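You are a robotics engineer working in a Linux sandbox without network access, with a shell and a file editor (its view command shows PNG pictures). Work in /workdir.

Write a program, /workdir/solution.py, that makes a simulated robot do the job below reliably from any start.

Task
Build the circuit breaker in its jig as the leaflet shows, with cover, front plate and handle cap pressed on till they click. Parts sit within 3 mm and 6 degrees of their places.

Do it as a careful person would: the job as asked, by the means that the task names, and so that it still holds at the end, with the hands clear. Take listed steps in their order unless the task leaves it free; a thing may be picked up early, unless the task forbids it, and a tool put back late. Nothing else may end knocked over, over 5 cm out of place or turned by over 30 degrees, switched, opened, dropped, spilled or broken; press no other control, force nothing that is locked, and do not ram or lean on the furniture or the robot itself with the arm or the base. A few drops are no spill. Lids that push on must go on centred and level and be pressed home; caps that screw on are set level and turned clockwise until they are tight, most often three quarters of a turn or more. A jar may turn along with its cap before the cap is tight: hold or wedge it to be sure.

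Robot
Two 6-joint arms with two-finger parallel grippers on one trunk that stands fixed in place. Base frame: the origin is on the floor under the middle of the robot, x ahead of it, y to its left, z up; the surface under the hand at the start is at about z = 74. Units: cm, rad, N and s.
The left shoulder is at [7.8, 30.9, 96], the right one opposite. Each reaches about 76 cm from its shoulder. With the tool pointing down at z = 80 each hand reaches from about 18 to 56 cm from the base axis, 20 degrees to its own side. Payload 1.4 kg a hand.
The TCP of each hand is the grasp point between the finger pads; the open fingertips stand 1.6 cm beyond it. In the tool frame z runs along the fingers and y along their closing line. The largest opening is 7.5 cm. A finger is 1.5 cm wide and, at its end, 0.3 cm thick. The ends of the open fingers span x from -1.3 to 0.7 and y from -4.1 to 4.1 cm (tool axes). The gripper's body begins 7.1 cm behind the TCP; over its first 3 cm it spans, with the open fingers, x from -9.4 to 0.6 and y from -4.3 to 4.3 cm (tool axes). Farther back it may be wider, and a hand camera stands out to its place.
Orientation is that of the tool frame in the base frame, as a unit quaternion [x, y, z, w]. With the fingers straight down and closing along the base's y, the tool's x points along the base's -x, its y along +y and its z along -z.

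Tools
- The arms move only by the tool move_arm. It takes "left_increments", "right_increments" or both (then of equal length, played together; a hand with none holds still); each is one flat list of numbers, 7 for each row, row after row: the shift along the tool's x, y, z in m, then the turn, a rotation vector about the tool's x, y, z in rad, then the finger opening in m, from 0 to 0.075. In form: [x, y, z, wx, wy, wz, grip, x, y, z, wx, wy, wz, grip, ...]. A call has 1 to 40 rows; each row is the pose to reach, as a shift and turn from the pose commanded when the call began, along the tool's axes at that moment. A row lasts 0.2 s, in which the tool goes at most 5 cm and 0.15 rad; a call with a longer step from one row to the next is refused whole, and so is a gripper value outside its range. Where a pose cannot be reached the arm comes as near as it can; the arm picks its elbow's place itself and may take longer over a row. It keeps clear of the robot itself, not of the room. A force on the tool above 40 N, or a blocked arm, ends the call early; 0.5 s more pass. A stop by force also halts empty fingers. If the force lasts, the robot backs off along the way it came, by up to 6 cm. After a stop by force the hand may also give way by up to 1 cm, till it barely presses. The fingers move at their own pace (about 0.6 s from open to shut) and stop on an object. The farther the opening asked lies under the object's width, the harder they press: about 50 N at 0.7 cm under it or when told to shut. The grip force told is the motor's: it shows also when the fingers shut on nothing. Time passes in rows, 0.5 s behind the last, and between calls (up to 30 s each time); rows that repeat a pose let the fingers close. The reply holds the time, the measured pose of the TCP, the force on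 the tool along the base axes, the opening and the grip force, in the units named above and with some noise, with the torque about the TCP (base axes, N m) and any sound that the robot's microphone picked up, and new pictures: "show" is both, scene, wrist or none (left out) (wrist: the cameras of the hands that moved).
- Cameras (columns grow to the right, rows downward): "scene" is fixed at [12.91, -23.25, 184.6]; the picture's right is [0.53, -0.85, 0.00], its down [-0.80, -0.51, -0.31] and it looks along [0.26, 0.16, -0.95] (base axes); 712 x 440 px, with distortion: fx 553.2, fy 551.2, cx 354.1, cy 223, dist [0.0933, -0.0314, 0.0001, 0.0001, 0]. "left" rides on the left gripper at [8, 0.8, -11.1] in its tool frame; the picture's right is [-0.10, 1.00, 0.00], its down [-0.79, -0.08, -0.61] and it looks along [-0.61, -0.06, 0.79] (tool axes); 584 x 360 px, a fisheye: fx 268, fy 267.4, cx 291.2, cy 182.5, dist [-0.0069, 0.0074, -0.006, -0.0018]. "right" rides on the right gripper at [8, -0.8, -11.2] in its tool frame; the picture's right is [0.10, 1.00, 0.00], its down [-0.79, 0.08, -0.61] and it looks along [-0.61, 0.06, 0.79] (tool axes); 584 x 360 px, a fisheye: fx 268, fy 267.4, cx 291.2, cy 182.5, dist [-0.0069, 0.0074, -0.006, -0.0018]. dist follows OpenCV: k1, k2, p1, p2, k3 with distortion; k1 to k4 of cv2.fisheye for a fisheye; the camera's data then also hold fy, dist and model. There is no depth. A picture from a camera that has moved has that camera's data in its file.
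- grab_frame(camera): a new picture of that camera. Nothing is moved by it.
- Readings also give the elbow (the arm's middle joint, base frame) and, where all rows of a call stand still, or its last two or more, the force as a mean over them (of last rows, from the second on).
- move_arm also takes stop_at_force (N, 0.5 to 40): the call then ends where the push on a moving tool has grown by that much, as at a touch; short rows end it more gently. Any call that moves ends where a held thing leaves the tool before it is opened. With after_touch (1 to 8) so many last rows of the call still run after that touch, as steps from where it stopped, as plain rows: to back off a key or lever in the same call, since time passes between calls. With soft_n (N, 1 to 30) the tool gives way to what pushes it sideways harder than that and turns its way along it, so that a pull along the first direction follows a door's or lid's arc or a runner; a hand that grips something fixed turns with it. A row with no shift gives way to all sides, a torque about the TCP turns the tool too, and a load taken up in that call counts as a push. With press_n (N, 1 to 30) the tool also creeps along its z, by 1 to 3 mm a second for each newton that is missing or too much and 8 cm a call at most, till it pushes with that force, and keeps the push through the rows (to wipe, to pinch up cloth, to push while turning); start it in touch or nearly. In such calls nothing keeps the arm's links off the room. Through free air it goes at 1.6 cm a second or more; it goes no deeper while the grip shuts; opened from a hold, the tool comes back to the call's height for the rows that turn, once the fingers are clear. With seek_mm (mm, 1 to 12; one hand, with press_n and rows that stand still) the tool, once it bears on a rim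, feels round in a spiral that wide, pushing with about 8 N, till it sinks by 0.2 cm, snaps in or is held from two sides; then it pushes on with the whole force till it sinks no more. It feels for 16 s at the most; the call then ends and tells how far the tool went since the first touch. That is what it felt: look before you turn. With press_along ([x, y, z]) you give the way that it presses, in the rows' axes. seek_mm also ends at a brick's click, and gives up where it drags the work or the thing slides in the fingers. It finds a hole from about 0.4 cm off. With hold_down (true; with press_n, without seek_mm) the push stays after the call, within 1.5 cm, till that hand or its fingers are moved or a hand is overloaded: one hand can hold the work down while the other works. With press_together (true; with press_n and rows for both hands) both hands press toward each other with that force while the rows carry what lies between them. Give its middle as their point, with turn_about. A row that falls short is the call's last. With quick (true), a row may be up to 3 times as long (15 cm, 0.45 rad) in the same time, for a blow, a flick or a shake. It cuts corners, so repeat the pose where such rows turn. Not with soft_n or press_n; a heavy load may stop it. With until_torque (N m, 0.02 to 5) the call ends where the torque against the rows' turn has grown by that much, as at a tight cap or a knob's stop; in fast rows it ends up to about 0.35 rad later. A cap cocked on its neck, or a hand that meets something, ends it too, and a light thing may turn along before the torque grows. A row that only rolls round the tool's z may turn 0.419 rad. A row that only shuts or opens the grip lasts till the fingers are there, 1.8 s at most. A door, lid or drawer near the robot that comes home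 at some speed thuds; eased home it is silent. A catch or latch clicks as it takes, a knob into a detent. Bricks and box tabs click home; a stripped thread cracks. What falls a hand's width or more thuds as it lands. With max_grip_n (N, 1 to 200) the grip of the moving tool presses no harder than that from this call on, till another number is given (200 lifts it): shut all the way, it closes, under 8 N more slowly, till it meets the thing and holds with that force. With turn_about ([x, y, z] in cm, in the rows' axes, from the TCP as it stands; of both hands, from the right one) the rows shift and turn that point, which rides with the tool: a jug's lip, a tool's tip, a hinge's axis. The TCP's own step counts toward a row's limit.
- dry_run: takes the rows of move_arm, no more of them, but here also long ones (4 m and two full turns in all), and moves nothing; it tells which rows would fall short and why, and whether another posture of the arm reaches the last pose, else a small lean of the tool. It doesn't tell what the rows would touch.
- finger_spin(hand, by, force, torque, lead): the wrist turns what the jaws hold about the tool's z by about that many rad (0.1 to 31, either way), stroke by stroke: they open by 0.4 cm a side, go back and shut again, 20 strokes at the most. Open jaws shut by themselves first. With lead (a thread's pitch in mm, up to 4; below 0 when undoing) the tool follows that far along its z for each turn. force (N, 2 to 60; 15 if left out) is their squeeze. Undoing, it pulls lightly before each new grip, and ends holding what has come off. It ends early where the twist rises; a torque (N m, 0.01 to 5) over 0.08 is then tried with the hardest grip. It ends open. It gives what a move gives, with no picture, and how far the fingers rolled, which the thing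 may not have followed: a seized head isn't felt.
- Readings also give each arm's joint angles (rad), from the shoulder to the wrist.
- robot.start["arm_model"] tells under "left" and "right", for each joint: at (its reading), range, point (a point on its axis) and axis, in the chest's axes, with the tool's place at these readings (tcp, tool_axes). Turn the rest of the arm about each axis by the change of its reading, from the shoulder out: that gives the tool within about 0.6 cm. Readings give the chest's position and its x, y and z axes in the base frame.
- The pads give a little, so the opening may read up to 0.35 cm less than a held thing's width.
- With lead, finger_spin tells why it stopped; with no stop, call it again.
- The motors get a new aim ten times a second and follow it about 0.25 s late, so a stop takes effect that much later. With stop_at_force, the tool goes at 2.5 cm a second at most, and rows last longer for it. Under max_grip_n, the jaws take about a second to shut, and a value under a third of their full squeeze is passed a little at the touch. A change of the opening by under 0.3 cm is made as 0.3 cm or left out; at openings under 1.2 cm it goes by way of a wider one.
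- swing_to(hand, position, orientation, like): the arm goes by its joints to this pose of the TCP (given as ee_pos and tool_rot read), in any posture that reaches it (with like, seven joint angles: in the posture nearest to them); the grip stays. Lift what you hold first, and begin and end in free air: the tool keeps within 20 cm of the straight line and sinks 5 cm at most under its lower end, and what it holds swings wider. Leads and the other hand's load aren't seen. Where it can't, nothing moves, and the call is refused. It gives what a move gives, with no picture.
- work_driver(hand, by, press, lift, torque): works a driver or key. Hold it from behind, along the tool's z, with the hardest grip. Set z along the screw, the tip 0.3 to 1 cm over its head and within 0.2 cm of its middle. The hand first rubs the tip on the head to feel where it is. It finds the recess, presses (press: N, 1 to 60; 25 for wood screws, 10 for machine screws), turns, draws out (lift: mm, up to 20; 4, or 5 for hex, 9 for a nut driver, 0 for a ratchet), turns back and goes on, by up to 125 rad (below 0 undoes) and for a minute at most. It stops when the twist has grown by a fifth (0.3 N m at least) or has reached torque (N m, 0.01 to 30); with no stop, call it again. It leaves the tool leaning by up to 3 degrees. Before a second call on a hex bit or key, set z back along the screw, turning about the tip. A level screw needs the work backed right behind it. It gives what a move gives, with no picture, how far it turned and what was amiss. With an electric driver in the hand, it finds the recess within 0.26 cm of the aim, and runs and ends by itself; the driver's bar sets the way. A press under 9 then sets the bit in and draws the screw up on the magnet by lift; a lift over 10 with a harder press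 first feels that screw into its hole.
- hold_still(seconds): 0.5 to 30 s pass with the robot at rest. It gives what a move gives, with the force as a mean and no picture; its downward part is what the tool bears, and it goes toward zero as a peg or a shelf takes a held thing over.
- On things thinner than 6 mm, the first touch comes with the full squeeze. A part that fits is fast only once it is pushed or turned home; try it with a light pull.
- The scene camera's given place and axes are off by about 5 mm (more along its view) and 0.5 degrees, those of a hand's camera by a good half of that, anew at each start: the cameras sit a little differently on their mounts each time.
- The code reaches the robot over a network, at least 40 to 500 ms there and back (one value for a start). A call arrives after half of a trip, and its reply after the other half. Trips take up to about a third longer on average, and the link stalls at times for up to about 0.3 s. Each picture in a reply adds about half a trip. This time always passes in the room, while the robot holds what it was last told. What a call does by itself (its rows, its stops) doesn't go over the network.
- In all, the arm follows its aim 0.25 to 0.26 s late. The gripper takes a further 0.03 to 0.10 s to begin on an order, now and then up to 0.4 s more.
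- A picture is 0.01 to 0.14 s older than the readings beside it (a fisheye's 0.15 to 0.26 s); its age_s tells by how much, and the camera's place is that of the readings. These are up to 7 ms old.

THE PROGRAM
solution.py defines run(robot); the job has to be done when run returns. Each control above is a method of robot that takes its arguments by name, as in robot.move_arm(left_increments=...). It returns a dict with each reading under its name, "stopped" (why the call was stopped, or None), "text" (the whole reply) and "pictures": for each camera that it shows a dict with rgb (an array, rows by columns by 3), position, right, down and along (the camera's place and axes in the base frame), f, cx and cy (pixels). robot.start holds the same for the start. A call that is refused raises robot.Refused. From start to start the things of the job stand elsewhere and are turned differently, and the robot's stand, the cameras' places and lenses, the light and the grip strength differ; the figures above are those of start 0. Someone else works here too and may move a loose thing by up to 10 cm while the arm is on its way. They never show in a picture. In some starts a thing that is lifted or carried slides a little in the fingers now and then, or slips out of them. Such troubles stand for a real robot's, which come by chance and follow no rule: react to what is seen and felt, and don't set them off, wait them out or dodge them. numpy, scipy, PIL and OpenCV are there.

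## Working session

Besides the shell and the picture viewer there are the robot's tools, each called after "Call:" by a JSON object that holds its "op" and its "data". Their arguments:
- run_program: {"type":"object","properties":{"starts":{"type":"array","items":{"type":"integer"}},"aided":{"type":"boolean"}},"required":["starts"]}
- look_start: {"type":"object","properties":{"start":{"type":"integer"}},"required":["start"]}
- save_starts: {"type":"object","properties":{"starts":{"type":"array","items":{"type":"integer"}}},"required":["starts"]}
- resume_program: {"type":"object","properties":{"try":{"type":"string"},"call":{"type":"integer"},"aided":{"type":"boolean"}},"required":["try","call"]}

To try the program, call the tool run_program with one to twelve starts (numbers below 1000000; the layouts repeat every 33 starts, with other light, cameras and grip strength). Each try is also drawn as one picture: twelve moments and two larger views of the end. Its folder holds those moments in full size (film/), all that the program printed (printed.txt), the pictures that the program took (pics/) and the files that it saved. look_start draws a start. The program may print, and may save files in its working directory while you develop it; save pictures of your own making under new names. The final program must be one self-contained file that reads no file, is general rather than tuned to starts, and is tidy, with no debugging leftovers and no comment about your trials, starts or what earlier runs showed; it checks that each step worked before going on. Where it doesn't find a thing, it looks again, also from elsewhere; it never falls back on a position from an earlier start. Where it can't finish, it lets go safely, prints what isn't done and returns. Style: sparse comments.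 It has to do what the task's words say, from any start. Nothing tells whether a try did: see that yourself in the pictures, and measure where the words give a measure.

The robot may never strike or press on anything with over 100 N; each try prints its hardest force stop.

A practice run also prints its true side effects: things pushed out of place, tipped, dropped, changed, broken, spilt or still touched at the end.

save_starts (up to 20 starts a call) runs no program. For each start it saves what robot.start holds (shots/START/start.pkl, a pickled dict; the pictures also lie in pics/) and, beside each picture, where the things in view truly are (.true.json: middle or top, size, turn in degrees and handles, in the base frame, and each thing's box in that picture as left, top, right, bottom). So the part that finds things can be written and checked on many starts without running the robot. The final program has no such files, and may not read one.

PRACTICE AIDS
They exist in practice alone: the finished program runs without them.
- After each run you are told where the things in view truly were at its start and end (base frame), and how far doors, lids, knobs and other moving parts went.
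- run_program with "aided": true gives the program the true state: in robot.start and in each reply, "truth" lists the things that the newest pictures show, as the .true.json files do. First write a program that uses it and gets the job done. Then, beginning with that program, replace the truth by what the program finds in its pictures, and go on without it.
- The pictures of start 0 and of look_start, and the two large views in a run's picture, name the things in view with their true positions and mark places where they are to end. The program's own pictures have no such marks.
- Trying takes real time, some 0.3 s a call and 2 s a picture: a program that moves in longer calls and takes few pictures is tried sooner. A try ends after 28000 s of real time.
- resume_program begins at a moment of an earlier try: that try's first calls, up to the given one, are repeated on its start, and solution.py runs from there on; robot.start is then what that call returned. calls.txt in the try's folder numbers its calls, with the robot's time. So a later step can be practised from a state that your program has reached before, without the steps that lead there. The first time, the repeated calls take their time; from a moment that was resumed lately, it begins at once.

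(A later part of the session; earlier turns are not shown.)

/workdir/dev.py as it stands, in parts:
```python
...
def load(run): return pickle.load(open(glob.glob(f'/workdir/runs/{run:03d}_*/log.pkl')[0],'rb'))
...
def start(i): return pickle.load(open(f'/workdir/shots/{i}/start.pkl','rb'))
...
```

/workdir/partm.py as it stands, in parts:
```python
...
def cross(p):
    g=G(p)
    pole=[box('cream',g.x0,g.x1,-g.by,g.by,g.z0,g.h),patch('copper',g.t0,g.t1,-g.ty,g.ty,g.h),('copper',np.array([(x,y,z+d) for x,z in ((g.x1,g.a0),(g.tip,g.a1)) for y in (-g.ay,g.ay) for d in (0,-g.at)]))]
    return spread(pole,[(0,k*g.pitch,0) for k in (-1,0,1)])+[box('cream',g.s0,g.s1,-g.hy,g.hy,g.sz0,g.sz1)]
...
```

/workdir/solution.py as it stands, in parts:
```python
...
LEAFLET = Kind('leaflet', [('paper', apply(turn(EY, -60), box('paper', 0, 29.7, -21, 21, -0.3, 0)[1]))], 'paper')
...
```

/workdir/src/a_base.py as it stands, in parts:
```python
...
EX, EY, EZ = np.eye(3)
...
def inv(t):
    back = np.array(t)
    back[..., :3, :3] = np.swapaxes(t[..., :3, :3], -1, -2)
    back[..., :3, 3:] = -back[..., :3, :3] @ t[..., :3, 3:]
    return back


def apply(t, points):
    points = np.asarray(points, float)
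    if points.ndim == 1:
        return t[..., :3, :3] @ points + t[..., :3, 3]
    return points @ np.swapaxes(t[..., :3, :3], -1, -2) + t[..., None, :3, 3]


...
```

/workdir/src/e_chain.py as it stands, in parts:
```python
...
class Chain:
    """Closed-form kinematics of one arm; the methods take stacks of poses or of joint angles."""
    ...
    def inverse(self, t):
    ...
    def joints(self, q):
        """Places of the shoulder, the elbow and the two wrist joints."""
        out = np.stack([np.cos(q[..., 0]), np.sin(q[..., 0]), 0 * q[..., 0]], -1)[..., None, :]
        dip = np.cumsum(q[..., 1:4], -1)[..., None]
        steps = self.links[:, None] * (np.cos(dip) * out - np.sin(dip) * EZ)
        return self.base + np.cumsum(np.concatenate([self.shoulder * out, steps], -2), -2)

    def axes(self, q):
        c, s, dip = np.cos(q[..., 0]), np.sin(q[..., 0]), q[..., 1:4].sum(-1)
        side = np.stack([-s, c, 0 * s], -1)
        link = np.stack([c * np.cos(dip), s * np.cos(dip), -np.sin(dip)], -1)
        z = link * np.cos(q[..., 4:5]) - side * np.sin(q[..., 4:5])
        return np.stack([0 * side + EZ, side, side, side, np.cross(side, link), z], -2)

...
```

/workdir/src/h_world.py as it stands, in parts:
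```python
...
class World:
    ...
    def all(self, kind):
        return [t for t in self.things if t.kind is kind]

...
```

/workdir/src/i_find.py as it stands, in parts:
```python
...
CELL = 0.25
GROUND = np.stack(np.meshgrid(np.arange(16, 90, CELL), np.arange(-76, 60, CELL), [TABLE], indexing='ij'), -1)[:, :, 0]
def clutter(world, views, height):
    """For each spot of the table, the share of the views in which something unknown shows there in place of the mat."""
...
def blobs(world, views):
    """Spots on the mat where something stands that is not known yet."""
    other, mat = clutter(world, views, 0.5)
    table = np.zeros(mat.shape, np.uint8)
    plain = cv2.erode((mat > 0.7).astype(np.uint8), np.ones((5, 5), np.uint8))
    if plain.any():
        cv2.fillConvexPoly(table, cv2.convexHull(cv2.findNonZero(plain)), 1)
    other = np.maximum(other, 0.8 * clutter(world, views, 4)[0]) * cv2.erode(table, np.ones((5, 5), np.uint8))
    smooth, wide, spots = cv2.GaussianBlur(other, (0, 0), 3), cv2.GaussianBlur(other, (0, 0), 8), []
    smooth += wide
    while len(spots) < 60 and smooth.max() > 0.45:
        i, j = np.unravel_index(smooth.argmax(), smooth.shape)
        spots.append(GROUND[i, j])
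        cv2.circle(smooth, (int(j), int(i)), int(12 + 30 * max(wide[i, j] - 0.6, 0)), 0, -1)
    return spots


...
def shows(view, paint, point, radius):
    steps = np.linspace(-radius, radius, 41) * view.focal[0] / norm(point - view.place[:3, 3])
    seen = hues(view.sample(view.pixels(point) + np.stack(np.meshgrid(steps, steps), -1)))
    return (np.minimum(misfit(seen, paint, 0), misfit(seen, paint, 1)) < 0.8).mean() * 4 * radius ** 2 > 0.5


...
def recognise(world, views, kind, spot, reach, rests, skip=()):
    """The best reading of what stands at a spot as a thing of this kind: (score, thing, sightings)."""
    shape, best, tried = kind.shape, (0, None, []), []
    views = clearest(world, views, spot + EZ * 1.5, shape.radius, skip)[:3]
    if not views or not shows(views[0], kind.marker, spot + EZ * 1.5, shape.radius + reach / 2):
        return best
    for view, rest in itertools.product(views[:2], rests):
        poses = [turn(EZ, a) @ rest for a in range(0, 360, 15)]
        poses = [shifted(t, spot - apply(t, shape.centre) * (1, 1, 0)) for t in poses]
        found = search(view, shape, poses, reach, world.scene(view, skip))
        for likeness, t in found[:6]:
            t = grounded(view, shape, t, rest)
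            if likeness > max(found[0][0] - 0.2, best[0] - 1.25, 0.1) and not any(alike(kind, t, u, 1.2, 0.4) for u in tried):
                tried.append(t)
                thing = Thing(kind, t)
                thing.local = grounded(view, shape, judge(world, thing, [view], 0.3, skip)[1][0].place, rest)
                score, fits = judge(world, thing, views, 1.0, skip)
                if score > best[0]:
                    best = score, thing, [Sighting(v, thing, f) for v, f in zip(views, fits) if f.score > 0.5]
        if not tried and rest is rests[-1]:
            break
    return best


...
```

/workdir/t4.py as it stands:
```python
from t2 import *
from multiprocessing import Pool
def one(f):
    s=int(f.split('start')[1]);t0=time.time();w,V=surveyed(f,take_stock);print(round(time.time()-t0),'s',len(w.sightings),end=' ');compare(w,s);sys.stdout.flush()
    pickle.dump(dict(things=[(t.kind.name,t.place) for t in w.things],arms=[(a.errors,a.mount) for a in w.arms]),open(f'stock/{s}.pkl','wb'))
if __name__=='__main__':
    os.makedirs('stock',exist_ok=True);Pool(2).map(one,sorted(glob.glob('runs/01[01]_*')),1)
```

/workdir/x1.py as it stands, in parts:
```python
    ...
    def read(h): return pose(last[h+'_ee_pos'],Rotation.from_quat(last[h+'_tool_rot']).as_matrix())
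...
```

View /workdir/v/a.png

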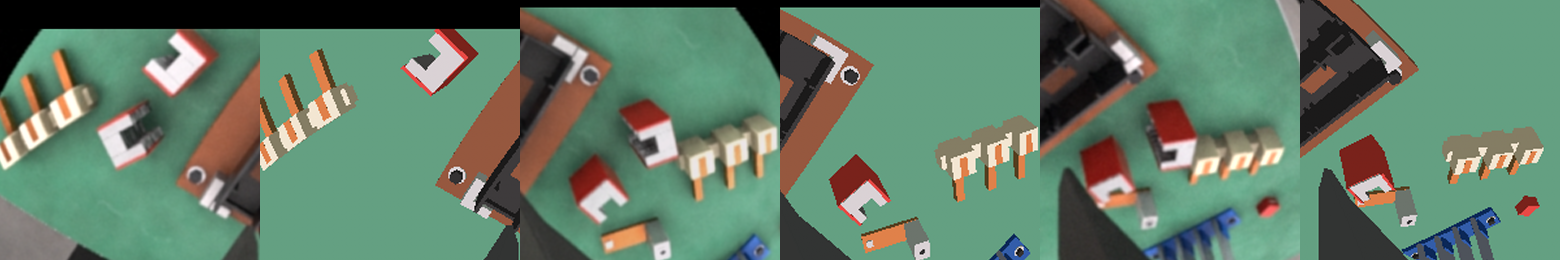

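```bash
cd /workdir && python - <<'E'
p='src/i_find.py';s=open(p).read()
s=s.replace("    if not views or not shows(views[0], kind.marker, spot + EZ * 1.5, shape.radius + reach / 2):","    if not any(shows(view, kind.marker, spot + EZ * 1.5, shape.radius + reach / 2) for view in views):")
s=s.replace('''    other = np.maximum(other, 0.8 * clutter(world, views, 4)[0]) * cv2.erode(table, np.ones((5, 5), np.uint8))
''','''    inland = cv2.distanceTransform(table, cv2.DIST_L2, 3) * CELL
    other = np.maximum(other * (inland > 1), 0.8 * clutter(world, views, 4)[0] * (inland > 4))
    for leaflet in world.all(LEAFLET):
        x, y, _ = np.moveaxis(apply(inv(leaflet.place), GROUND), -1, 0)
        other *= (x < -0.7) | (np.abs(y) > 23)
''')
open(p,'w').write(s)
E
export OMP_NUM_THREADS=1 OPENBLAS_NUM_THREADS=1; python t4.py | grep missing
```

```text
50 s 69 2 missing [] maxerr 0.26 [67.8, 7.9] [0.143 0.212] []
59 s 72 13 missing [] maxerr 0.88 [47.1, -48.0] [-0.25  -0.846] []
49 s 83 31 missing [] maxerr 0.23 [36.1, 24.0] [0.115 0.202] []
56 s 74 15 missing [] maxerr 0.31 [41.3, 19.0] [ 0.303 -0.06 ] []
45 s 60 20 missing [] maxerr 0.42 [54.8, -48.0] [ 0.385 -0.178] []
49 s 62 23 missing [] maxerr 0.28 [31.0, -55.4] [-0.177 -0.213] []
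53 s 75 26 missing [] maxerr 0.35 [36.8, 32.5] [0.238 0.262] []
59 s 67 32 missing [] maxerr 0.55 [68.1, -21.5] [ 0.32  -0.445] []
50 s 64 5 missing [] maxerr 0.25 [27.8, 20.3] [-0.157  0.2  ] []
52 s 67 7 missing [] maxerr 0.24 [58.8, -25.5] [ 0.234 -0.052] []
40 s 71 9 missing [] maxerr 0.27 [64.7, -35.2] [0.268 0.027] []
```

```bash
cd /workdir && cat > t1.py <<'E'
from dev import *
L=load(9)
for h in ('left','right'):
    ch=Chain(start(37),h);R=[l for l in L if l['h']==h and l['tag'] in('rand','dither','still')]
    q=np.array([ch.inverse(l['read']) for l in R]);lag=np.array([l['q'] for l in R])-q;tau=[]
    for l,a in zip(R,q):
        J=ch.joints(a);A=ch.axes(a);P=np.array([ch.base,J[0],J[1],J[2],J[3],J[3]])
        F=np.array(l['r'][h+'_wrist_force']);M=np.array(l['r'][h+'_moment'])
        tau.append(np.cross(A,(l['read'][:3,3]-P)/100)@F+A@M)
    tau=np.array(tau)
    for j in range(6):
        x=np.polyfit(lag[:,j],tau[:,j],1);print(h,j,x.round(2),np.corrcoef(lag[:,j],tau[:,j])[0,1].round(2),(tau[:,j]-np.polyval(x,lag[:,j])).std().round(2))
E
python t1.py
```

```text
left 0 [-32.51   0.05] -0.5 0.18
left 1 [-5.99  0.12] -0.1 0.39
left 2 [-50.79   0.16] -0.67 0.49
left 3 [-6.48  0.22] -0.09 0.4
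left 4 [-5.26  0.01] -0.22 0.11
left 5 [-1.01 -0.03] -0.09 0.06
right 0 [-32.29  -0.05] -0.47 0.22
right 1 [-9.31  0.15] -0.19 0.39
right 2 [-48.58   0.09] -0.5 0.58
right 3 [-12.06   0.24] -0.14 0.46
right 4 [-1.09  0.04] -0.05 0.11
right 5 [-4.52 -0.02] -0.48 0.04
```

```bash
cd /workdir && ls -la . src && wc -l src/*.py && cat src/a_base.py src/b_shape.py
```

```text
.:
total 630528
drwxr-xr-x 10 agent agent      4096 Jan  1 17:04 .
drwxr-xr-x 22 root  root       4096 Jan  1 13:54 ..
-rw-r--r--  1 agent agent      1086 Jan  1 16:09 an1.py
-rw-r--r--  1 agent agent      4277 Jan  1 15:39 ba.py
-rwxr-xr-x  1 agent agent        57 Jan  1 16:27 build.sh
-rw-r--r--  1 agent agent       731 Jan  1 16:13 cal37.pkl
-rw-r--r--  1 agent agent       538 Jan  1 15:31 crops.py
-rw-r--r--  1 agent agent      3563 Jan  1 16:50 dev.py
-rw-r--r--  1 agent agent       754 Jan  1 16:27 devlog.py
-rw-r--r--  1 agent agent      1352 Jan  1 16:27 fake.py
-rw-r--r--  1 agent agent      1127 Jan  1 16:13 fit2.py
-rw-r--r--  1 agent agent      1935 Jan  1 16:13 fit3.py
-rw-r--r--  1 agent agent      1839 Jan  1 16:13 fit4.py
-rw-r--r--  1 agent agent      1706 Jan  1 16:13 fit5.py
-rw-r--r--  1 agent agent      1111 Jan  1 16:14 fit6.py
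-rw-r--r--  1 agent agent       687 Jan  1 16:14 fit7.py
-rw-r--r--  1 agent agent  25250363 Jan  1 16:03 fit_cover.pkl
-rw-r--r--  1 agent agent  25251784 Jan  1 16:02 fit_cross.pkl
-rw-r--r--  1 agent agent       490 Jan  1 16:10 fit_finger.pkl
-rw-r--r--  1 agent agent  40400163 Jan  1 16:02 fit_fixed.pkl
-rw-r--r--  1 agent agent  25249987 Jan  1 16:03 fit_plate.pkl
-rw-r--r--  1 agent agent  25251565 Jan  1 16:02 fit_split.pkl
-rw-r--r--  1 agent agent  22727178 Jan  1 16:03 fit_toggle.pkl
-rw-r--r--  1 agent agent  20202421 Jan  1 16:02 fit_trip.pkl
-rw-r--r--  1 agent agent      3575 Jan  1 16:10 fitfinger.py
-rw-r--r--  1 agent agent      1884 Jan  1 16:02 fitpart.py
-rw-r--r--  1 agent agent       626 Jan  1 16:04 fk2.py
-rw-r--r--  1 agent agent      2156 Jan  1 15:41 fkfit.py
-rw-r--r--  1 agent agent      1109 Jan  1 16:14 fuse1.py
-rw-r--r--  1 agent agent       479 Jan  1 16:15 fuse2.py
-rw-r--r--  1 agent agent      1592 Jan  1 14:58 geo.py
-rw-r--r--  1 agent agent 106023158 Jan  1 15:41 jigfit.pkl
-rw-r--r--  1 agent agent      2042 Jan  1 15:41 jigm.py
drwxr-xr-x  3 agent agent      4096 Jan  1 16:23 old
-rw-r--r--  1 agent agent      4593 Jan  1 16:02 partm.py
drwxr-xr-x  2 agent agent      4096 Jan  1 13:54 pics
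-rw-r--r--  1 agent agent 101521780 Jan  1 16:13 res5.pkl
-rw-r--r--  1 agent agent 253434360 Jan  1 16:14 res6.pkl
drwxr-xr-x 20 agent agent      4096 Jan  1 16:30 runs
drwxr-xr-x 42 agent agent      4096 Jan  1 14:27 shots
-rw-r--r--  1 agent agent     71542 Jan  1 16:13 sight.pkl
-rw-r--r--  1 agent agent      1688 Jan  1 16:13 slam0.py
-rw-r--r--  1 agent agent     49099 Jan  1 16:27 solution.py
drwxr-xr-x  2 agent agent      4096 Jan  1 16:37 src
drwxr-xr-x  3 agent agent      4096 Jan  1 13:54 start0
-rw-r--r--  1 agent agent       805 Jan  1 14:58 stats1.py
drwxr-xr-x  2 agent agent      4096 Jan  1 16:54 stock
-rw-r--r--  1 agent agent       696 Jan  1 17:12 t1.py
-rw-r--r--  1 agent agent      1369 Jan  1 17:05 t2.py
-rw-r--r--  1 agent agent      1058 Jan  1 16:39 t3.py
-rw-r--r--  1 agent agent       485 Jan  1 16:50 t4.py
-rw-r--r--  1 agent agent       566 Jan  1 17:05 t5.py
-rw-r--r--  1 agent agent      1450 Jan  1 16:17 tones.py
drwxr-xr-x  2 agent agent      4096 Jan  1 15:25 v
-rw-r--r--  1 agent agent      1640 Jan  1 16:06 x1.py
-rw-r--r--  1 agent agent       327 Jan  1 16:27 x2.py
-rw-r--r--  1 agent agent      4030 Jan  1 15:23 xlib.py

src:
total 84
drwxr-xr-x  2 agent agent  4096 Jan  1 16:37 .
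drwxr-xr-x 10 agent agent  4096 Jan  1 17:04 ..
-rw-r--r--  1 agent agent  2304 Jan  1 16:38 a_base.py
-rw-r--r--  1 agent agent  6367 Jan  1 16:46 b_shape.py
-rw-r--r--  1 agent agent  9164 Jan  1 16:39 c_parts.py
-rw-r--r--  1 agent agent  9828 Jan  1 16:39 d_view.py
-rw-r--r--  1 agent agent  4127 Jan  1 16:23 e_chain.py
-rw-r--r--  1 agent agent  4784 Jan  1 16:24 f_arm.py
-rw-r--r--  1 agent agent  3889 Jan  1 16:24 g_relief.py
-rw-r--r--  1 agent agent  6383 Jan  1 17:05 h_world.py
-rw-r--r--  1 agent agent 11860 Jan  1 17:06 i_find.py
  100 src/a_base.py
  124 src/b_shape.py
  140 src/c_parts.py
  188 src/d_view.py
   77 src/e_chain.py
  103 src/f_arm.py
   70 src/g_relief.py
  137 src/h_world.py
  242 src/i_find.py
 1181 total
import functools
import itertools

import cv2
import numpy as np
from scipy import fft
from scipy.spatial import ConvexHull
from scipy.spatial.transform import Rotation

EX, EY, EZ = np.eye(3)
DOWN = np.diag([-1.0, 1, -1, 1])


# ---------------------------------------------------------------- geometry (cm, rad)

def skew(v):
    return np.array([[0, -v[2], v[1]], [v[2], 0, -v[0]], [-v[1], v[0], 0]])


def rot(v):
    angle = np.sqrt(np.dot(v, v))
    if angle < 1e-12:
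        return np.eye(3)
    k = skew(np.asarray(v) / angle)
    return np.eye(3) + np.sin(angle) * k + (1 - np.cos(angle)) * k @ k


def rotvec(r):
    v = np.stack([r[..., 2, 1] - r[..., 1, 2], r[..., 0, 2] - r[..., 2, 0], r[..., 1, 0] - r[..., 0, 1]], -1) / 2
    s, c = np.linalg.norm(v, axis=-1), (np.trace(r, axis1=-2, axis2=-1) - 1) / 2
    if np.min(c) < -0.99:
        return Rotation.from_matrix(r).as_rotvec()
    return v * (np.arctan2(s, c) / np.maximum(s, 1e-12))[..., None]


def pose(p=(0, 0, 0), r=None):
    t = np.eye(4)
    t[:3, 3] = p
    if r is not None:
        t[:3, :3] = r
    return t


def turn(axis, degrees):
    return pose(r=rot(axis * np.radians(degrees)))


def inv(t):
    back = np.array(t)
    back[..., :3, :3] = np.swapaxes(t[..., :3, :3], -1, -2)
    back[..., :3, 3:] = -back[..., :3, :3] @ t[..., :3, 3:]
    return back


def apply(t, points):
    points = np.asarray(points, float)
    if points.ndim == 1:
        return t[..., :3, :3] @ points + t[..., :3, 3]
    return points @ np.swapaxes(t[..., :3, :3], -1, -2) + t[..., None, :3, 3]


def twist(d):
    return pose(d[:3], rot(d[3:]))


def untwist(t):
    return np.concatenate([t[..., :3, 3], rotvec(t[..., :3, :3])], -1)


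def adjoint(t):
    """Carries a twist from the frame t to the frame that t is given in."""
    r = t[:3, :3]
    return np.block([[r, skew(t[:3, 3]) @ r], [0 * r, r]])


def shifted(t, d):
    moved = np.array(t)
    moved[..., :3, 3] += d
    return moved


def heading(t):
    return np.degrees(np.arctan2(t[1, 0] - t[0, 1], t[0, 0] + t[1, 1]))


def tilt(t):
    return np.degrees(np.arccos(np.clip(t[..., 2, 2], -1, 1)))


def wrap(degrees):
    return (degrees + 180) % 360 - 180


def norm(v):
    return float(np.linalg.norm(v))



class Trouble(Exception):
    """A step that did not work."""

# ---------------------------------------------------------------- shapes

PAINT = {  # colour of an upper face and of a side face, with the mat as it is given here
    'mat': ((100, 160, 130), (65, 104, 85)), 'board': ((150, 88, 63), (84, 55, 38)),
    'black': ((62, 59, 60), (27, 26, 26)), 'hole': ((52, 50, 51), (30, 29, 28)),
    'steel': ((218, 210, 213), (108, 116, 108)), 'copper': ((224, 129, 74), (85, 63, 32)),
    'red': ((232, 74, 70), (121, 34, 27)), 'brown': ((155, 97, 70), (97, 56, 30)),
    'cream': ((243, 230, 210), (132, 125, 100)), 'white': ((250, 240, 243), (134, 134, 128)),
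    'orange': ((270, 146, 86), (150, 85, 40)), 'blue': ((105, 143, 222), (19, 66, 124)),
    'navy': ((51, 93, 170), (12, 40, 88)), 'yellow': ((258, 220, 78), (140, 118, 22)),
    'grey': ((165, 162, 165), (78, 83, 91)), 'mirror': ((185, 182, 183), (83, 107, 94)),
    'slate': ((80, 76, 78), (37, 34, 31)), 'brass': ((163, 140, 76), (95, 97, 43)),
    'stack': ((110, 112, 114), (62, 62, 60)), 'paper': ((230, 214, 203), (200, 188, 176)),
    'finger': ((55, 55, 55), (50, 52, 51)),
}
PAINTS = list(PAINT)
TONES = np.array(list(PAINT.values()), np.float32)
FINGER = PAINTS.index('finger')


def box(paint, x0, x1, y0, y1, z0, z1):
    return paint, np.array(list(itertools.product((x0, x1), (y0, y1), (z0, z1))), float)


def patch(paint, x0, x1, y0, y1, z):
    return box(paint, x0, x1, y0, y1, z - 0.01, z + 0.01)


def peg(paint, centre, radius, length, axis=2, sides=8):
    a = (np.arange(sides) + 0.5) * 2 * np.pi / sides
    ring = [(radius * np.cos(t), radius * np.sin(t), h) for h in (0, length) for t in a]
    return paint, np.roll(np.array(ring), axis + 1, axis=1) + centre


def mirrored(solids, axis=1):
    return solids + [(paint, v * (1 - 2 * np.eye(3)[axis])) for paint, v in solids]


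def spread(solids, offsets):
    return [(paint, v + o) for o in offsets for paint, v in solids]


class Shape:
    """A thing made of painted convex solids."""

    def __init__(self, solids, step=0.25):
        planes, first, paints, ends, sides, points, base = [], [], [], [], [], [], 0
        for paint, v in solids:
            faces = []
            for eq in ConvexHull(v).equations:
                if not any(np.abs(eq - f).max() < 1e-6 for f in faces):
                    faces.append(eq)
            faces = np.array(faces)
            on = np.abs(v @ faces[:, :3].T + faces[:, 3]) < 1e-6
            size = np.ptp(v, axis=0)
            thin = int(np.argmin(size))
            for i, j in itertools.combinations(range(len(v)), 2):
                shared = np.flatnonzero(on[i] & on[j])
                doubled = size[thin] < 0.05 and min(v[i, thin], v[j, thin]) < v[:, thin].mean()
                if len(shared) == 2 and not doubled and paint != 'finger':
                    ends.append((base + i, base + j))
                    sides.append(shared + len(planes) if size[thin] >= 0.05 else (-1, -1))
            first.append(len(planes))
            planes += list(faces)
            paints += [PAINTS.index(paint)] * len(faces)
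            points.append(v)
            base += len(v)
        self.solids, self.points = points, np.vstack(points)
        self.planes, self.paints, counts = np.array(planes), np.array(paints), np.diff(first + [len(planes)])
        self.groups = [np.array(first)[counts == n, None] + np.arange(n) for n in np.unique(counts)]
        self.lo, self.hi = self.points.min(0), self.points.max(0)
        self.centre, self.radius = (self.lo + self.hi) / 2, norm(self.hi - self.lo) / 2
        marks = []
        for (i, j), faces in zip(ends, sides):
            n = int(norm(self.points[i] - self.points[j]) / step + 0.4)
            marks += [(i, j, *faces, (k + 0.5) / n) for k in range(n)]
        marks = np.array(marks).reshape(-1, 5)
        self.ends, self.sides, self.share = marks[:, :2].astype(int), marks[:, 2:4].astype(int), marks[:, 4:]
        a, b = self.points[self.ends[:, 0]], self.points[self.ends[:, 1]]
        self.marks = a + (b - a) * self.share
        self.tangents = (b - a) / np.linalg.norm(b - a, axis=1, keepdims=True)

    def cast(self, origin, rays):
        """Distance to the first face along each ray (own frame), and that face."""
        gap = self.planes[:, :3] @ origin + self.planes[:, 3]
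        scaled = (-self.planes[:, :3] / np.where(gap == 0, 1e-9, gap)[:, None]).astype(np.float32)
        rays = np.ascontiguousarray(rays.T, np.float32)
        nearest, face = np.full(rays.shape[1], 1e-6, np.float32), np.zeros(rays.shape[1], int)
        for group in self.groups:
            ranked = np.take_along_axis(group, np.argsort(-gap[group], 1), 1)
            count = np.maximum((gap[group] > 0).sum(1, keepdims=True), 1)
            front = np.take_along_axis(ranked, np.minimum(np.arange(count.max()), count - 1), 1).T
            back = np.take_along_axis(ranked, np.maximum(np.arange(count.min(), group.shape[1]), count), 1).T
            entering = (scaled[front.ravel()] @ rays).reshape(*front.shape, -1)  # inverse distances
            enter = entering.min(0)
            enter *= enter > (scaled[back.ravel()] @ rays).reshape(*back.shape, -1).max(0)
            i = np.flatnonzero(enter.max(0) > nearest)
            solid = enter[:, i].argmax(0)
            nearest[i], face[i] = enter[solid, i], front[entering[:, solid, i].argmin(0), solid]
        return 1 / nearest, face


def cast(things, origin, rays):
    """Depth, paint, upward part of the normal and thing met by each ray; the mat where none is met."""
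    n = len(rays)
    depth, paint, which = np.full(n, 1e4), np.zeros(n, int), np.full(n, -1)
    normal = np.tile(EZ, (n, 1))
    for k, (shape, t) in enumerate(things):
        to = apply(t, shape.centre) - origin
        near = np.flatnonzero(to @ to - np.maximum(rays @ to, 0) ** 2 < shape.radius ** 2)
        for part in np.array_split(near, len(near) // 2000 + 1) if len(near) else ():
            d, face = shape.cast(apply(inv(t), origin), rays[part] @ t[:3, :3])
            hit = d < depth[part]
            i, face = part[hit], face[hit]
            depth[i], paint[i], which[i] = d[hit], shape.paints[face], k
            normal[i] = shape.planes[face, :3] @ t[:3, :3].T
    return depth, paint, normal, which


def tone(paint, normal):
    up = np.clip(normal[:, 2:], 0, 1)
    return TONES[paint, 0] * up + TONES[paint, 1] * (1 - up)
```

```bash
cd /workdir && cat src/c_parts.py
```

```text
# ---------------------------------------------------------------- the kit
# Parts are given as they stand in the breaker: x away from the robot, y to the left, z from their foot.

TABLE, POLE = 74.0, 3.4
SLOTS = (-3.9, -1.3, 1.3, 3.9)
POLES = [(0, k * POLE, 0) for k in (-1, 0, 1)]


def bolt(x, y, z):
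    return [peg('steel', (x, y, z), 0.67, 0.08, sides=12), peg('hole', (x, y, z), 0.48, 0.54, sides=6)]


def lug(inner, outer):
    return [box('steel', inner, outer, -0.97, 0.97, 0.35, 3.2), peg('hole', ((inner + outer) / 2, 0, 3.3), 0.29, 0.02, sides=6),
            peg('hole', (outer - 0.01, 0, 1.4), 0.71, 0.02, axis=0, sides=10)]


def accessory(paint):
    return [box(paint, -1.5, 1.5, -1.1, 1.1, 0, 2.15)]


def jig_solids():
    quarter = bolt(7.9, 7.3, 0.81) + [
        box('steel', 6.79, 9.11, 5.41, 6.12, 0.81, 2.04), box('steel', 8.41, 9.11, 3.89, 5.41, 0.81, 2.04),
        box('black', 0.7, 6.95, 1.6, 1.8, 1.31, 3.62), box('black', 7.03, 7.22, 1.21, 2.19, 1.31, 3.62),
        box('black', 7.22, 8.25, 1.21, 1.4, 1.31, 3.62), box('black', 7.22, 8.25, 2, 2.19, 1.31, 3.62),
        box('black', 2.2, 2.34, 4.62, 4.98, 1.31, 3.62), box('black', 8, 8.25, 2.19, 4.98, 0.81, 1.92)]
    half = [box('black', -8.25, 8.25, 4.98, 5.25, 0.81, 3.62), box('black', -0.7, 0.7, 1.6, 1.8, 1.31, 2.36)]
    for x in (-6.19, -2.83, 3.22, 6.18):
        half += [box('black', x - 0.07, x + 0.07, y0, y1, 1.31, 3.62) for y0, y1 in ((1.24, 2.16), (4.64, 4.98))]
    return (mirrored(mirrored(quarter, 0) + half) + mirrored([box('black', 8, 8.25, -1.21, 1.21, 0.81, 1.92)], 0)
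            + spread([patch('board', -5.61, -3.4, -0.81, 0.81, 1.31)], POLES)
            + [box('board', -9.46, 9.46, -8.32, 8.32, 0, 0.81), box('black', -8.24, 8.24, -5.24, 5.24, 0.81, 1.31),
               box('black', 2.09, 2.31, -4.98, 4.98, 1.31, 1.8)])


def cover_solids():
    half = [box('white', -1.57, 1.57, 4.58, 5.26, 0.85, 3.63), box('white', -1.57, 1.57, 0.8, 2.26, 0.85, 3.63),
            box('grey', -1.57, 1.57, 2.26, 4.58, 2.2, 2.4), box('black', -1.2, 1.2, 0.8, 1.68, 3.63, 5.13)]
    end = [box('white', 1.57, 6.31, -5.26, 5.26, 0.85, 3.63), box('black', 1.2, 1.78, -1.68, 1.68, 3.63, 5.13)]
    vents = [patch('hole', x - 0.12, x + 0.12, -1.09, 1.09, 3.63) for x in (3.8, 4.4, 5, 5.6)]
    tabs = mirrored(mirrored([box('white', 1.35, 2.1, 4.65, 4.9, 0, 0.85)], 0))
    return (mirrored(half) + mirrored(end, 0) + spread(vents, POLES) + tabs
            + [patch('orange', -5.81, -3.31, 1.01, 4.41, 3.63)])


class Kind:
    """What a thing looks like, where it belongs and how it may be held.

    seats: places in the jig. holds: (closing axis, width, middle of the upper edge of the held faces, greatest depth).
    lead: height over its seat at which the part meets its guides. drop: how far it may slide in by itself.
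    """

    def __init__(self, name, solids, marker, count=1, seats=(), holds=(), lead=0.0, drop=0.0, turns=(0,), press=()):
        self.name, self.shape, self.marker, self.count = name, Shape(solids), PAINTS.index(marker), count
        self.seats = [pose(s[:3]) @ turn(EZ, s[3] if len(s) > 3 else 0) for s in seats]
        self.holds, self.lead, self.drop, self.press = holds, lead, drop, press
        self.turns = [turn(EZ, a) for a in turns]
        bounds = np.array([(v.min(0), v.max(0)) for v in self.shape.solids])
        bulk = np.ptp(bounds, axis=1).prod(1)
        self.balance = bulk @ bounds.mean(1) / bulk.sum()
        faces = np.unique(ConvexHull(self.shape.points).equations.round(4), axis=0)
        heights = -faces[:, :3] @ self.balance - faces[:, 3]
        stable = (heights[:, None] * (faces[:, :3] @ faces[:, :3].T) <= heights + 1e-3).all(1)
        self.rests = [np.eye(4)]
        for face in faces[stable & (heights < 1.5 * self.balance[2])]:
            if all(rest[2, :3] @ face[:3] > -0.95 for rest in self.rests):
                axis = np.cross(EZ, face[:3]) if face[2] < 0.999 else EY
                self.rests.append(pose((0, 0, -face[3]), rot(axis / norm(axis) * np.arccos(-face[2]))))


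JIG = Kind('jig', jig_solids(), 'board')
RACK_SOLIDS = [box('navy', -6.5, 6.5, -2.2, 2.2, 0, 0.5)] + mirrored(bolt(5.67, 0, 0.5), 0) + spread(
    mirrored([box('navy', 0.24, 0.55, -1.6, 1.6, 0.5, 2)], 0), [(x, 0, 0) for x in SLOTS])
RACK = Kind('rack', RACK_SOLIDS, 'navy', seats=[(x, 0, 0.5, 90) for x in SLOTS])
FULL_RACK = Kind('rack', RACK_SOLIDS + [box('grey', x - 0.14, x + 0.14, -2.75, 2.75, 0.5, 6.1) for x in SLOTS], 'navy')
CONTACT = Kind('fixed contact', lug(1.33, 2.75) + [
    box('copper', -2.75, 2.75, -1.01, 1.01, 0, 0.35), box('steel', -2.47, -1.85, -0.37, 0.37, 0.35, 0.51)],
    'copper', 3, [(5.17, y, 1.31) for y in (0, POLE, -POLE)],
    [(1, 1.94, (2.04, 0, 3.2), 1.8), (0, 1.42, (2.04, 0, 3.2), 1.8)], lead=0.65, drop=0.4)
SPLITTER = Kind('splitter pack', mirrored([
    box('red', -1.26, 1.28, 1.29, 1.51, 0, 3.92), box('steel', -1.12, -0.02, 0.65, 1.29, 3.78, 3.88),
    box('stack', -1.12, -0.02, 0.65, 1.29, 0.2, 3.78)]) + [
    box('red', 1.2, 1.28, -1.29, 1.29, 0, 3.75), box('steel', -0.02, 1.26, -1.29, 1.29, 3.78, 3.88),
    box('stack', -0.02, 1.2, -1.29, 1.29, 0.2, 3.78)],
    'red', 3, [(4.7, y, 1.66) for y in (0, POLE, -POLE)],
    [(1, 3.02, (0, 0, 3.92), 2), (0, 2.5, (0, 0.9, 3.9), 1.5), (0, 2.5, (0, -0.9, 3.9), 1.5)], lead=1.96, drop=1.2)
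TRIP = Kind('trip unit', lug(-0.98, -2.43) + mirrored([box('brown', -0.36, 2.45, 1.3, 1.52, 0, 4.25)]) + [
    box('steel', -0.36, 2.45, -1.3, 1.3, 4.1, 4.25), peg('blue', (1.36, 0, 4.25), 0.53, 0.06, sides=10),
    box('brown', 2.25, 2.45, -1.3, 1.3, 0, 1.15), box('copper', -2.43, -0.1, -1, 1, 0, 0.35),
    box('hole', -0.2, 2.2, -1.3, 1.3, 0.35, 4.1), box('stack', 2.2, 2.3, -0.8, 0.8, 1.15, 4.1)],
    'brown', 3, [(-5.46, y, 1.31) for y in (0, POLE, -POLE)],
    [(1, 3.04, (1.04, 0, 4.25), 2), (0, 2.81, (1.04, 0, 4.25), 1.2)], lead=2.31, drop=1.3)
CROSSBAR = Kind('contact crossbar', spread([
    box('cream', -2.65, -0.67, -1.08, 1.08, 0, 2.5), patch('copper', -2.36, -0.67, -0.34, 0.34, 2.5),
    box('copper', -0.67, 2.64, -0.4, 0.4, 0.45, 1.17)], POLES) + [box('cream', -2.27, -1.05, -4.88, 4.88, 0.1, 1.32)],
    'cream', 1, [(1.66, 0, 2.28)], [(1, 2.16, (-1.66, 0, 2.5), 1.1), (0, 1.98, (-1.66, 0, 2.5), 1.2)], lead=2.9, drop=0.4)
TOGGLE = Kind('toggle mechanism', mirrored([
    box('mirror', -2.14, -0.4, 1.21, 1.48, 0, 4.55), box('mirror', 0.96, 2.14, 1.21, 1.48, 0, 4.55),
    box('mirror', -0.4, 0.96, 1.21, 1.48, 2.3, 4.55), box('hole', -1.7, 1.82, 0.41, 1.21, 3.8, 4.54)]) + [
    box('mirror', 0, 0.52, -0.39, 0.39, 4.55, 7.45), box('steel', -2.07, 2.04, -0.4, 0.4, 4.25, 4.56),
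    box('brass', -2.04, -1.74, -1.21, 1.21, 4, 4.3), box('brass', 1.8, 2.1, -1.21, 1.21, 4, 4.3)],
    'hole', 1, [(-0.28, 0, 1.31)], [(1, 2.96, (0, 0, 4.55), 1.8)], lead=3.5, drop=0.4)
COVER = Kind('cover', cover_solids(), 'orange', 1, [(0, 0, 2.77)],
             [(1, 3.36, (0, 0, 5.13), 1.35), (0, 3.56, (0, 0, 5.13), 1.35)], lead=2.1, press=[(0, 0, 0)])
ALARM = Kind('alarm switch', accessory('yellow'), 'yellow', 1, [(0, 3.42, 5.17)],
             [(0, 3, (0, 0, 2.15), 1.4), (1, 2.2, (0, 0, 2.15), 1.4)], lead=1.23, drop=0.6, turns=(0, 180))
SHUNT = Kind('shunt release', accessory('blue'), 'blue', 1, [(0, -3.42, 5.17)], ALARM.holds, lead=1.23, drop=0.6,
             turns=(0, 180))
PLATE = Kind('front plate', mirrored([
    box('slate', -2.7, 2.7, 1.8, 5.03, 1.17, 1.37), box('slate', -2.7, 2.7, 4.83, 5.03, 0, 1.17)]) + mirrored([
    box('slate', 2.5, 2.7, -4.83, 4.83, 0, 1.17), box('slate', 1.88, 2.7, -1.8, 1.8, 1.17, 1.37)], 0) + [
    patch('orange', -2.68, -2.07, -4.9, 4.9, 1.37)],
    'orange', 1, [(0, 0, 6.4)], [(0, 5.4, (0, 0, 1.37), 1.15)], lead=1.1)
CAP = Kind('handle cap', [box('red', -0.65, 0.65, -1.09, 1.09, 0, 2.18), patch('hole', -0.33, 0.33, -0.45, 0.45, 0)],
           'red', 1, [(0, 0, 7.9)], [(1, 2.18, (0, 0, 2.18), 1.6)], lead=0.9, turns=(0, 180))
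BARRIER = Kind('phase barrier', [box('grey', -2.75, -1.96, -0.25, 0.25, 0, 5.6), box('grey', -1.96, 2.75, -0.14, 0.14, 0, 5.6)],
               'grey', 4, [(x, y, 1.31, a) for x, a in ((10.03, 0), (-10.03, 180)) for y in (1.7, -1.7)],
               [(1, 0.28, (-0.6, 0, 5.6), 2)], lead=2.31)
LEAFLET = Kind('leaflet', [('paper', apply(turn(EY, -60), box('paper', 0, 29.7, -21, 21, -0.3, 0)[1]))], 'paper')
STAND = Shape([box('paper', x, 19, -21, 21, 0, min(1.73 * x + 1, 26)) for x in np.arange(0, 15, 0.5)], step=99)
ORDER = [CONTACT, SPLITTER, TRIP, CROSSBAR, TOGGLE, COVER, ALARM, SHUNT, PLATE, CAP, BARRIER]


SECTIONS = np.array([(-6.1, 0.48, -6.92, 0.34, 2.48), (-4.73, 0.51, -5.78, 0.26, 2.44),  # z, both x, both y of a finger
                     (-0.61, 0.59, -2.34, 0.02, 0.66), (1.63, 0.63, -0.47, 0, 0.31)])


def finger_at(z):
    return [np.interp(z, SECTIONS[:, 0], column) for column in SECTIONS.T[1:]]


def finger_solids(opening, paint):
    rings = [[(x, opening / 2 + y, s[0]) for x in s[1:3] for y in s[3:]] for s in SECTIONS]
    return mirrored([(paint, np.array(a + b)) for a, b in zip(rings, rings[1:])])


PALM = [box('finger', -9.4, 0.8, -5, 5, -10, -6.1), box('finger', -7.6, -1.2, -3.2, 3.2, -26, -10)]
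```

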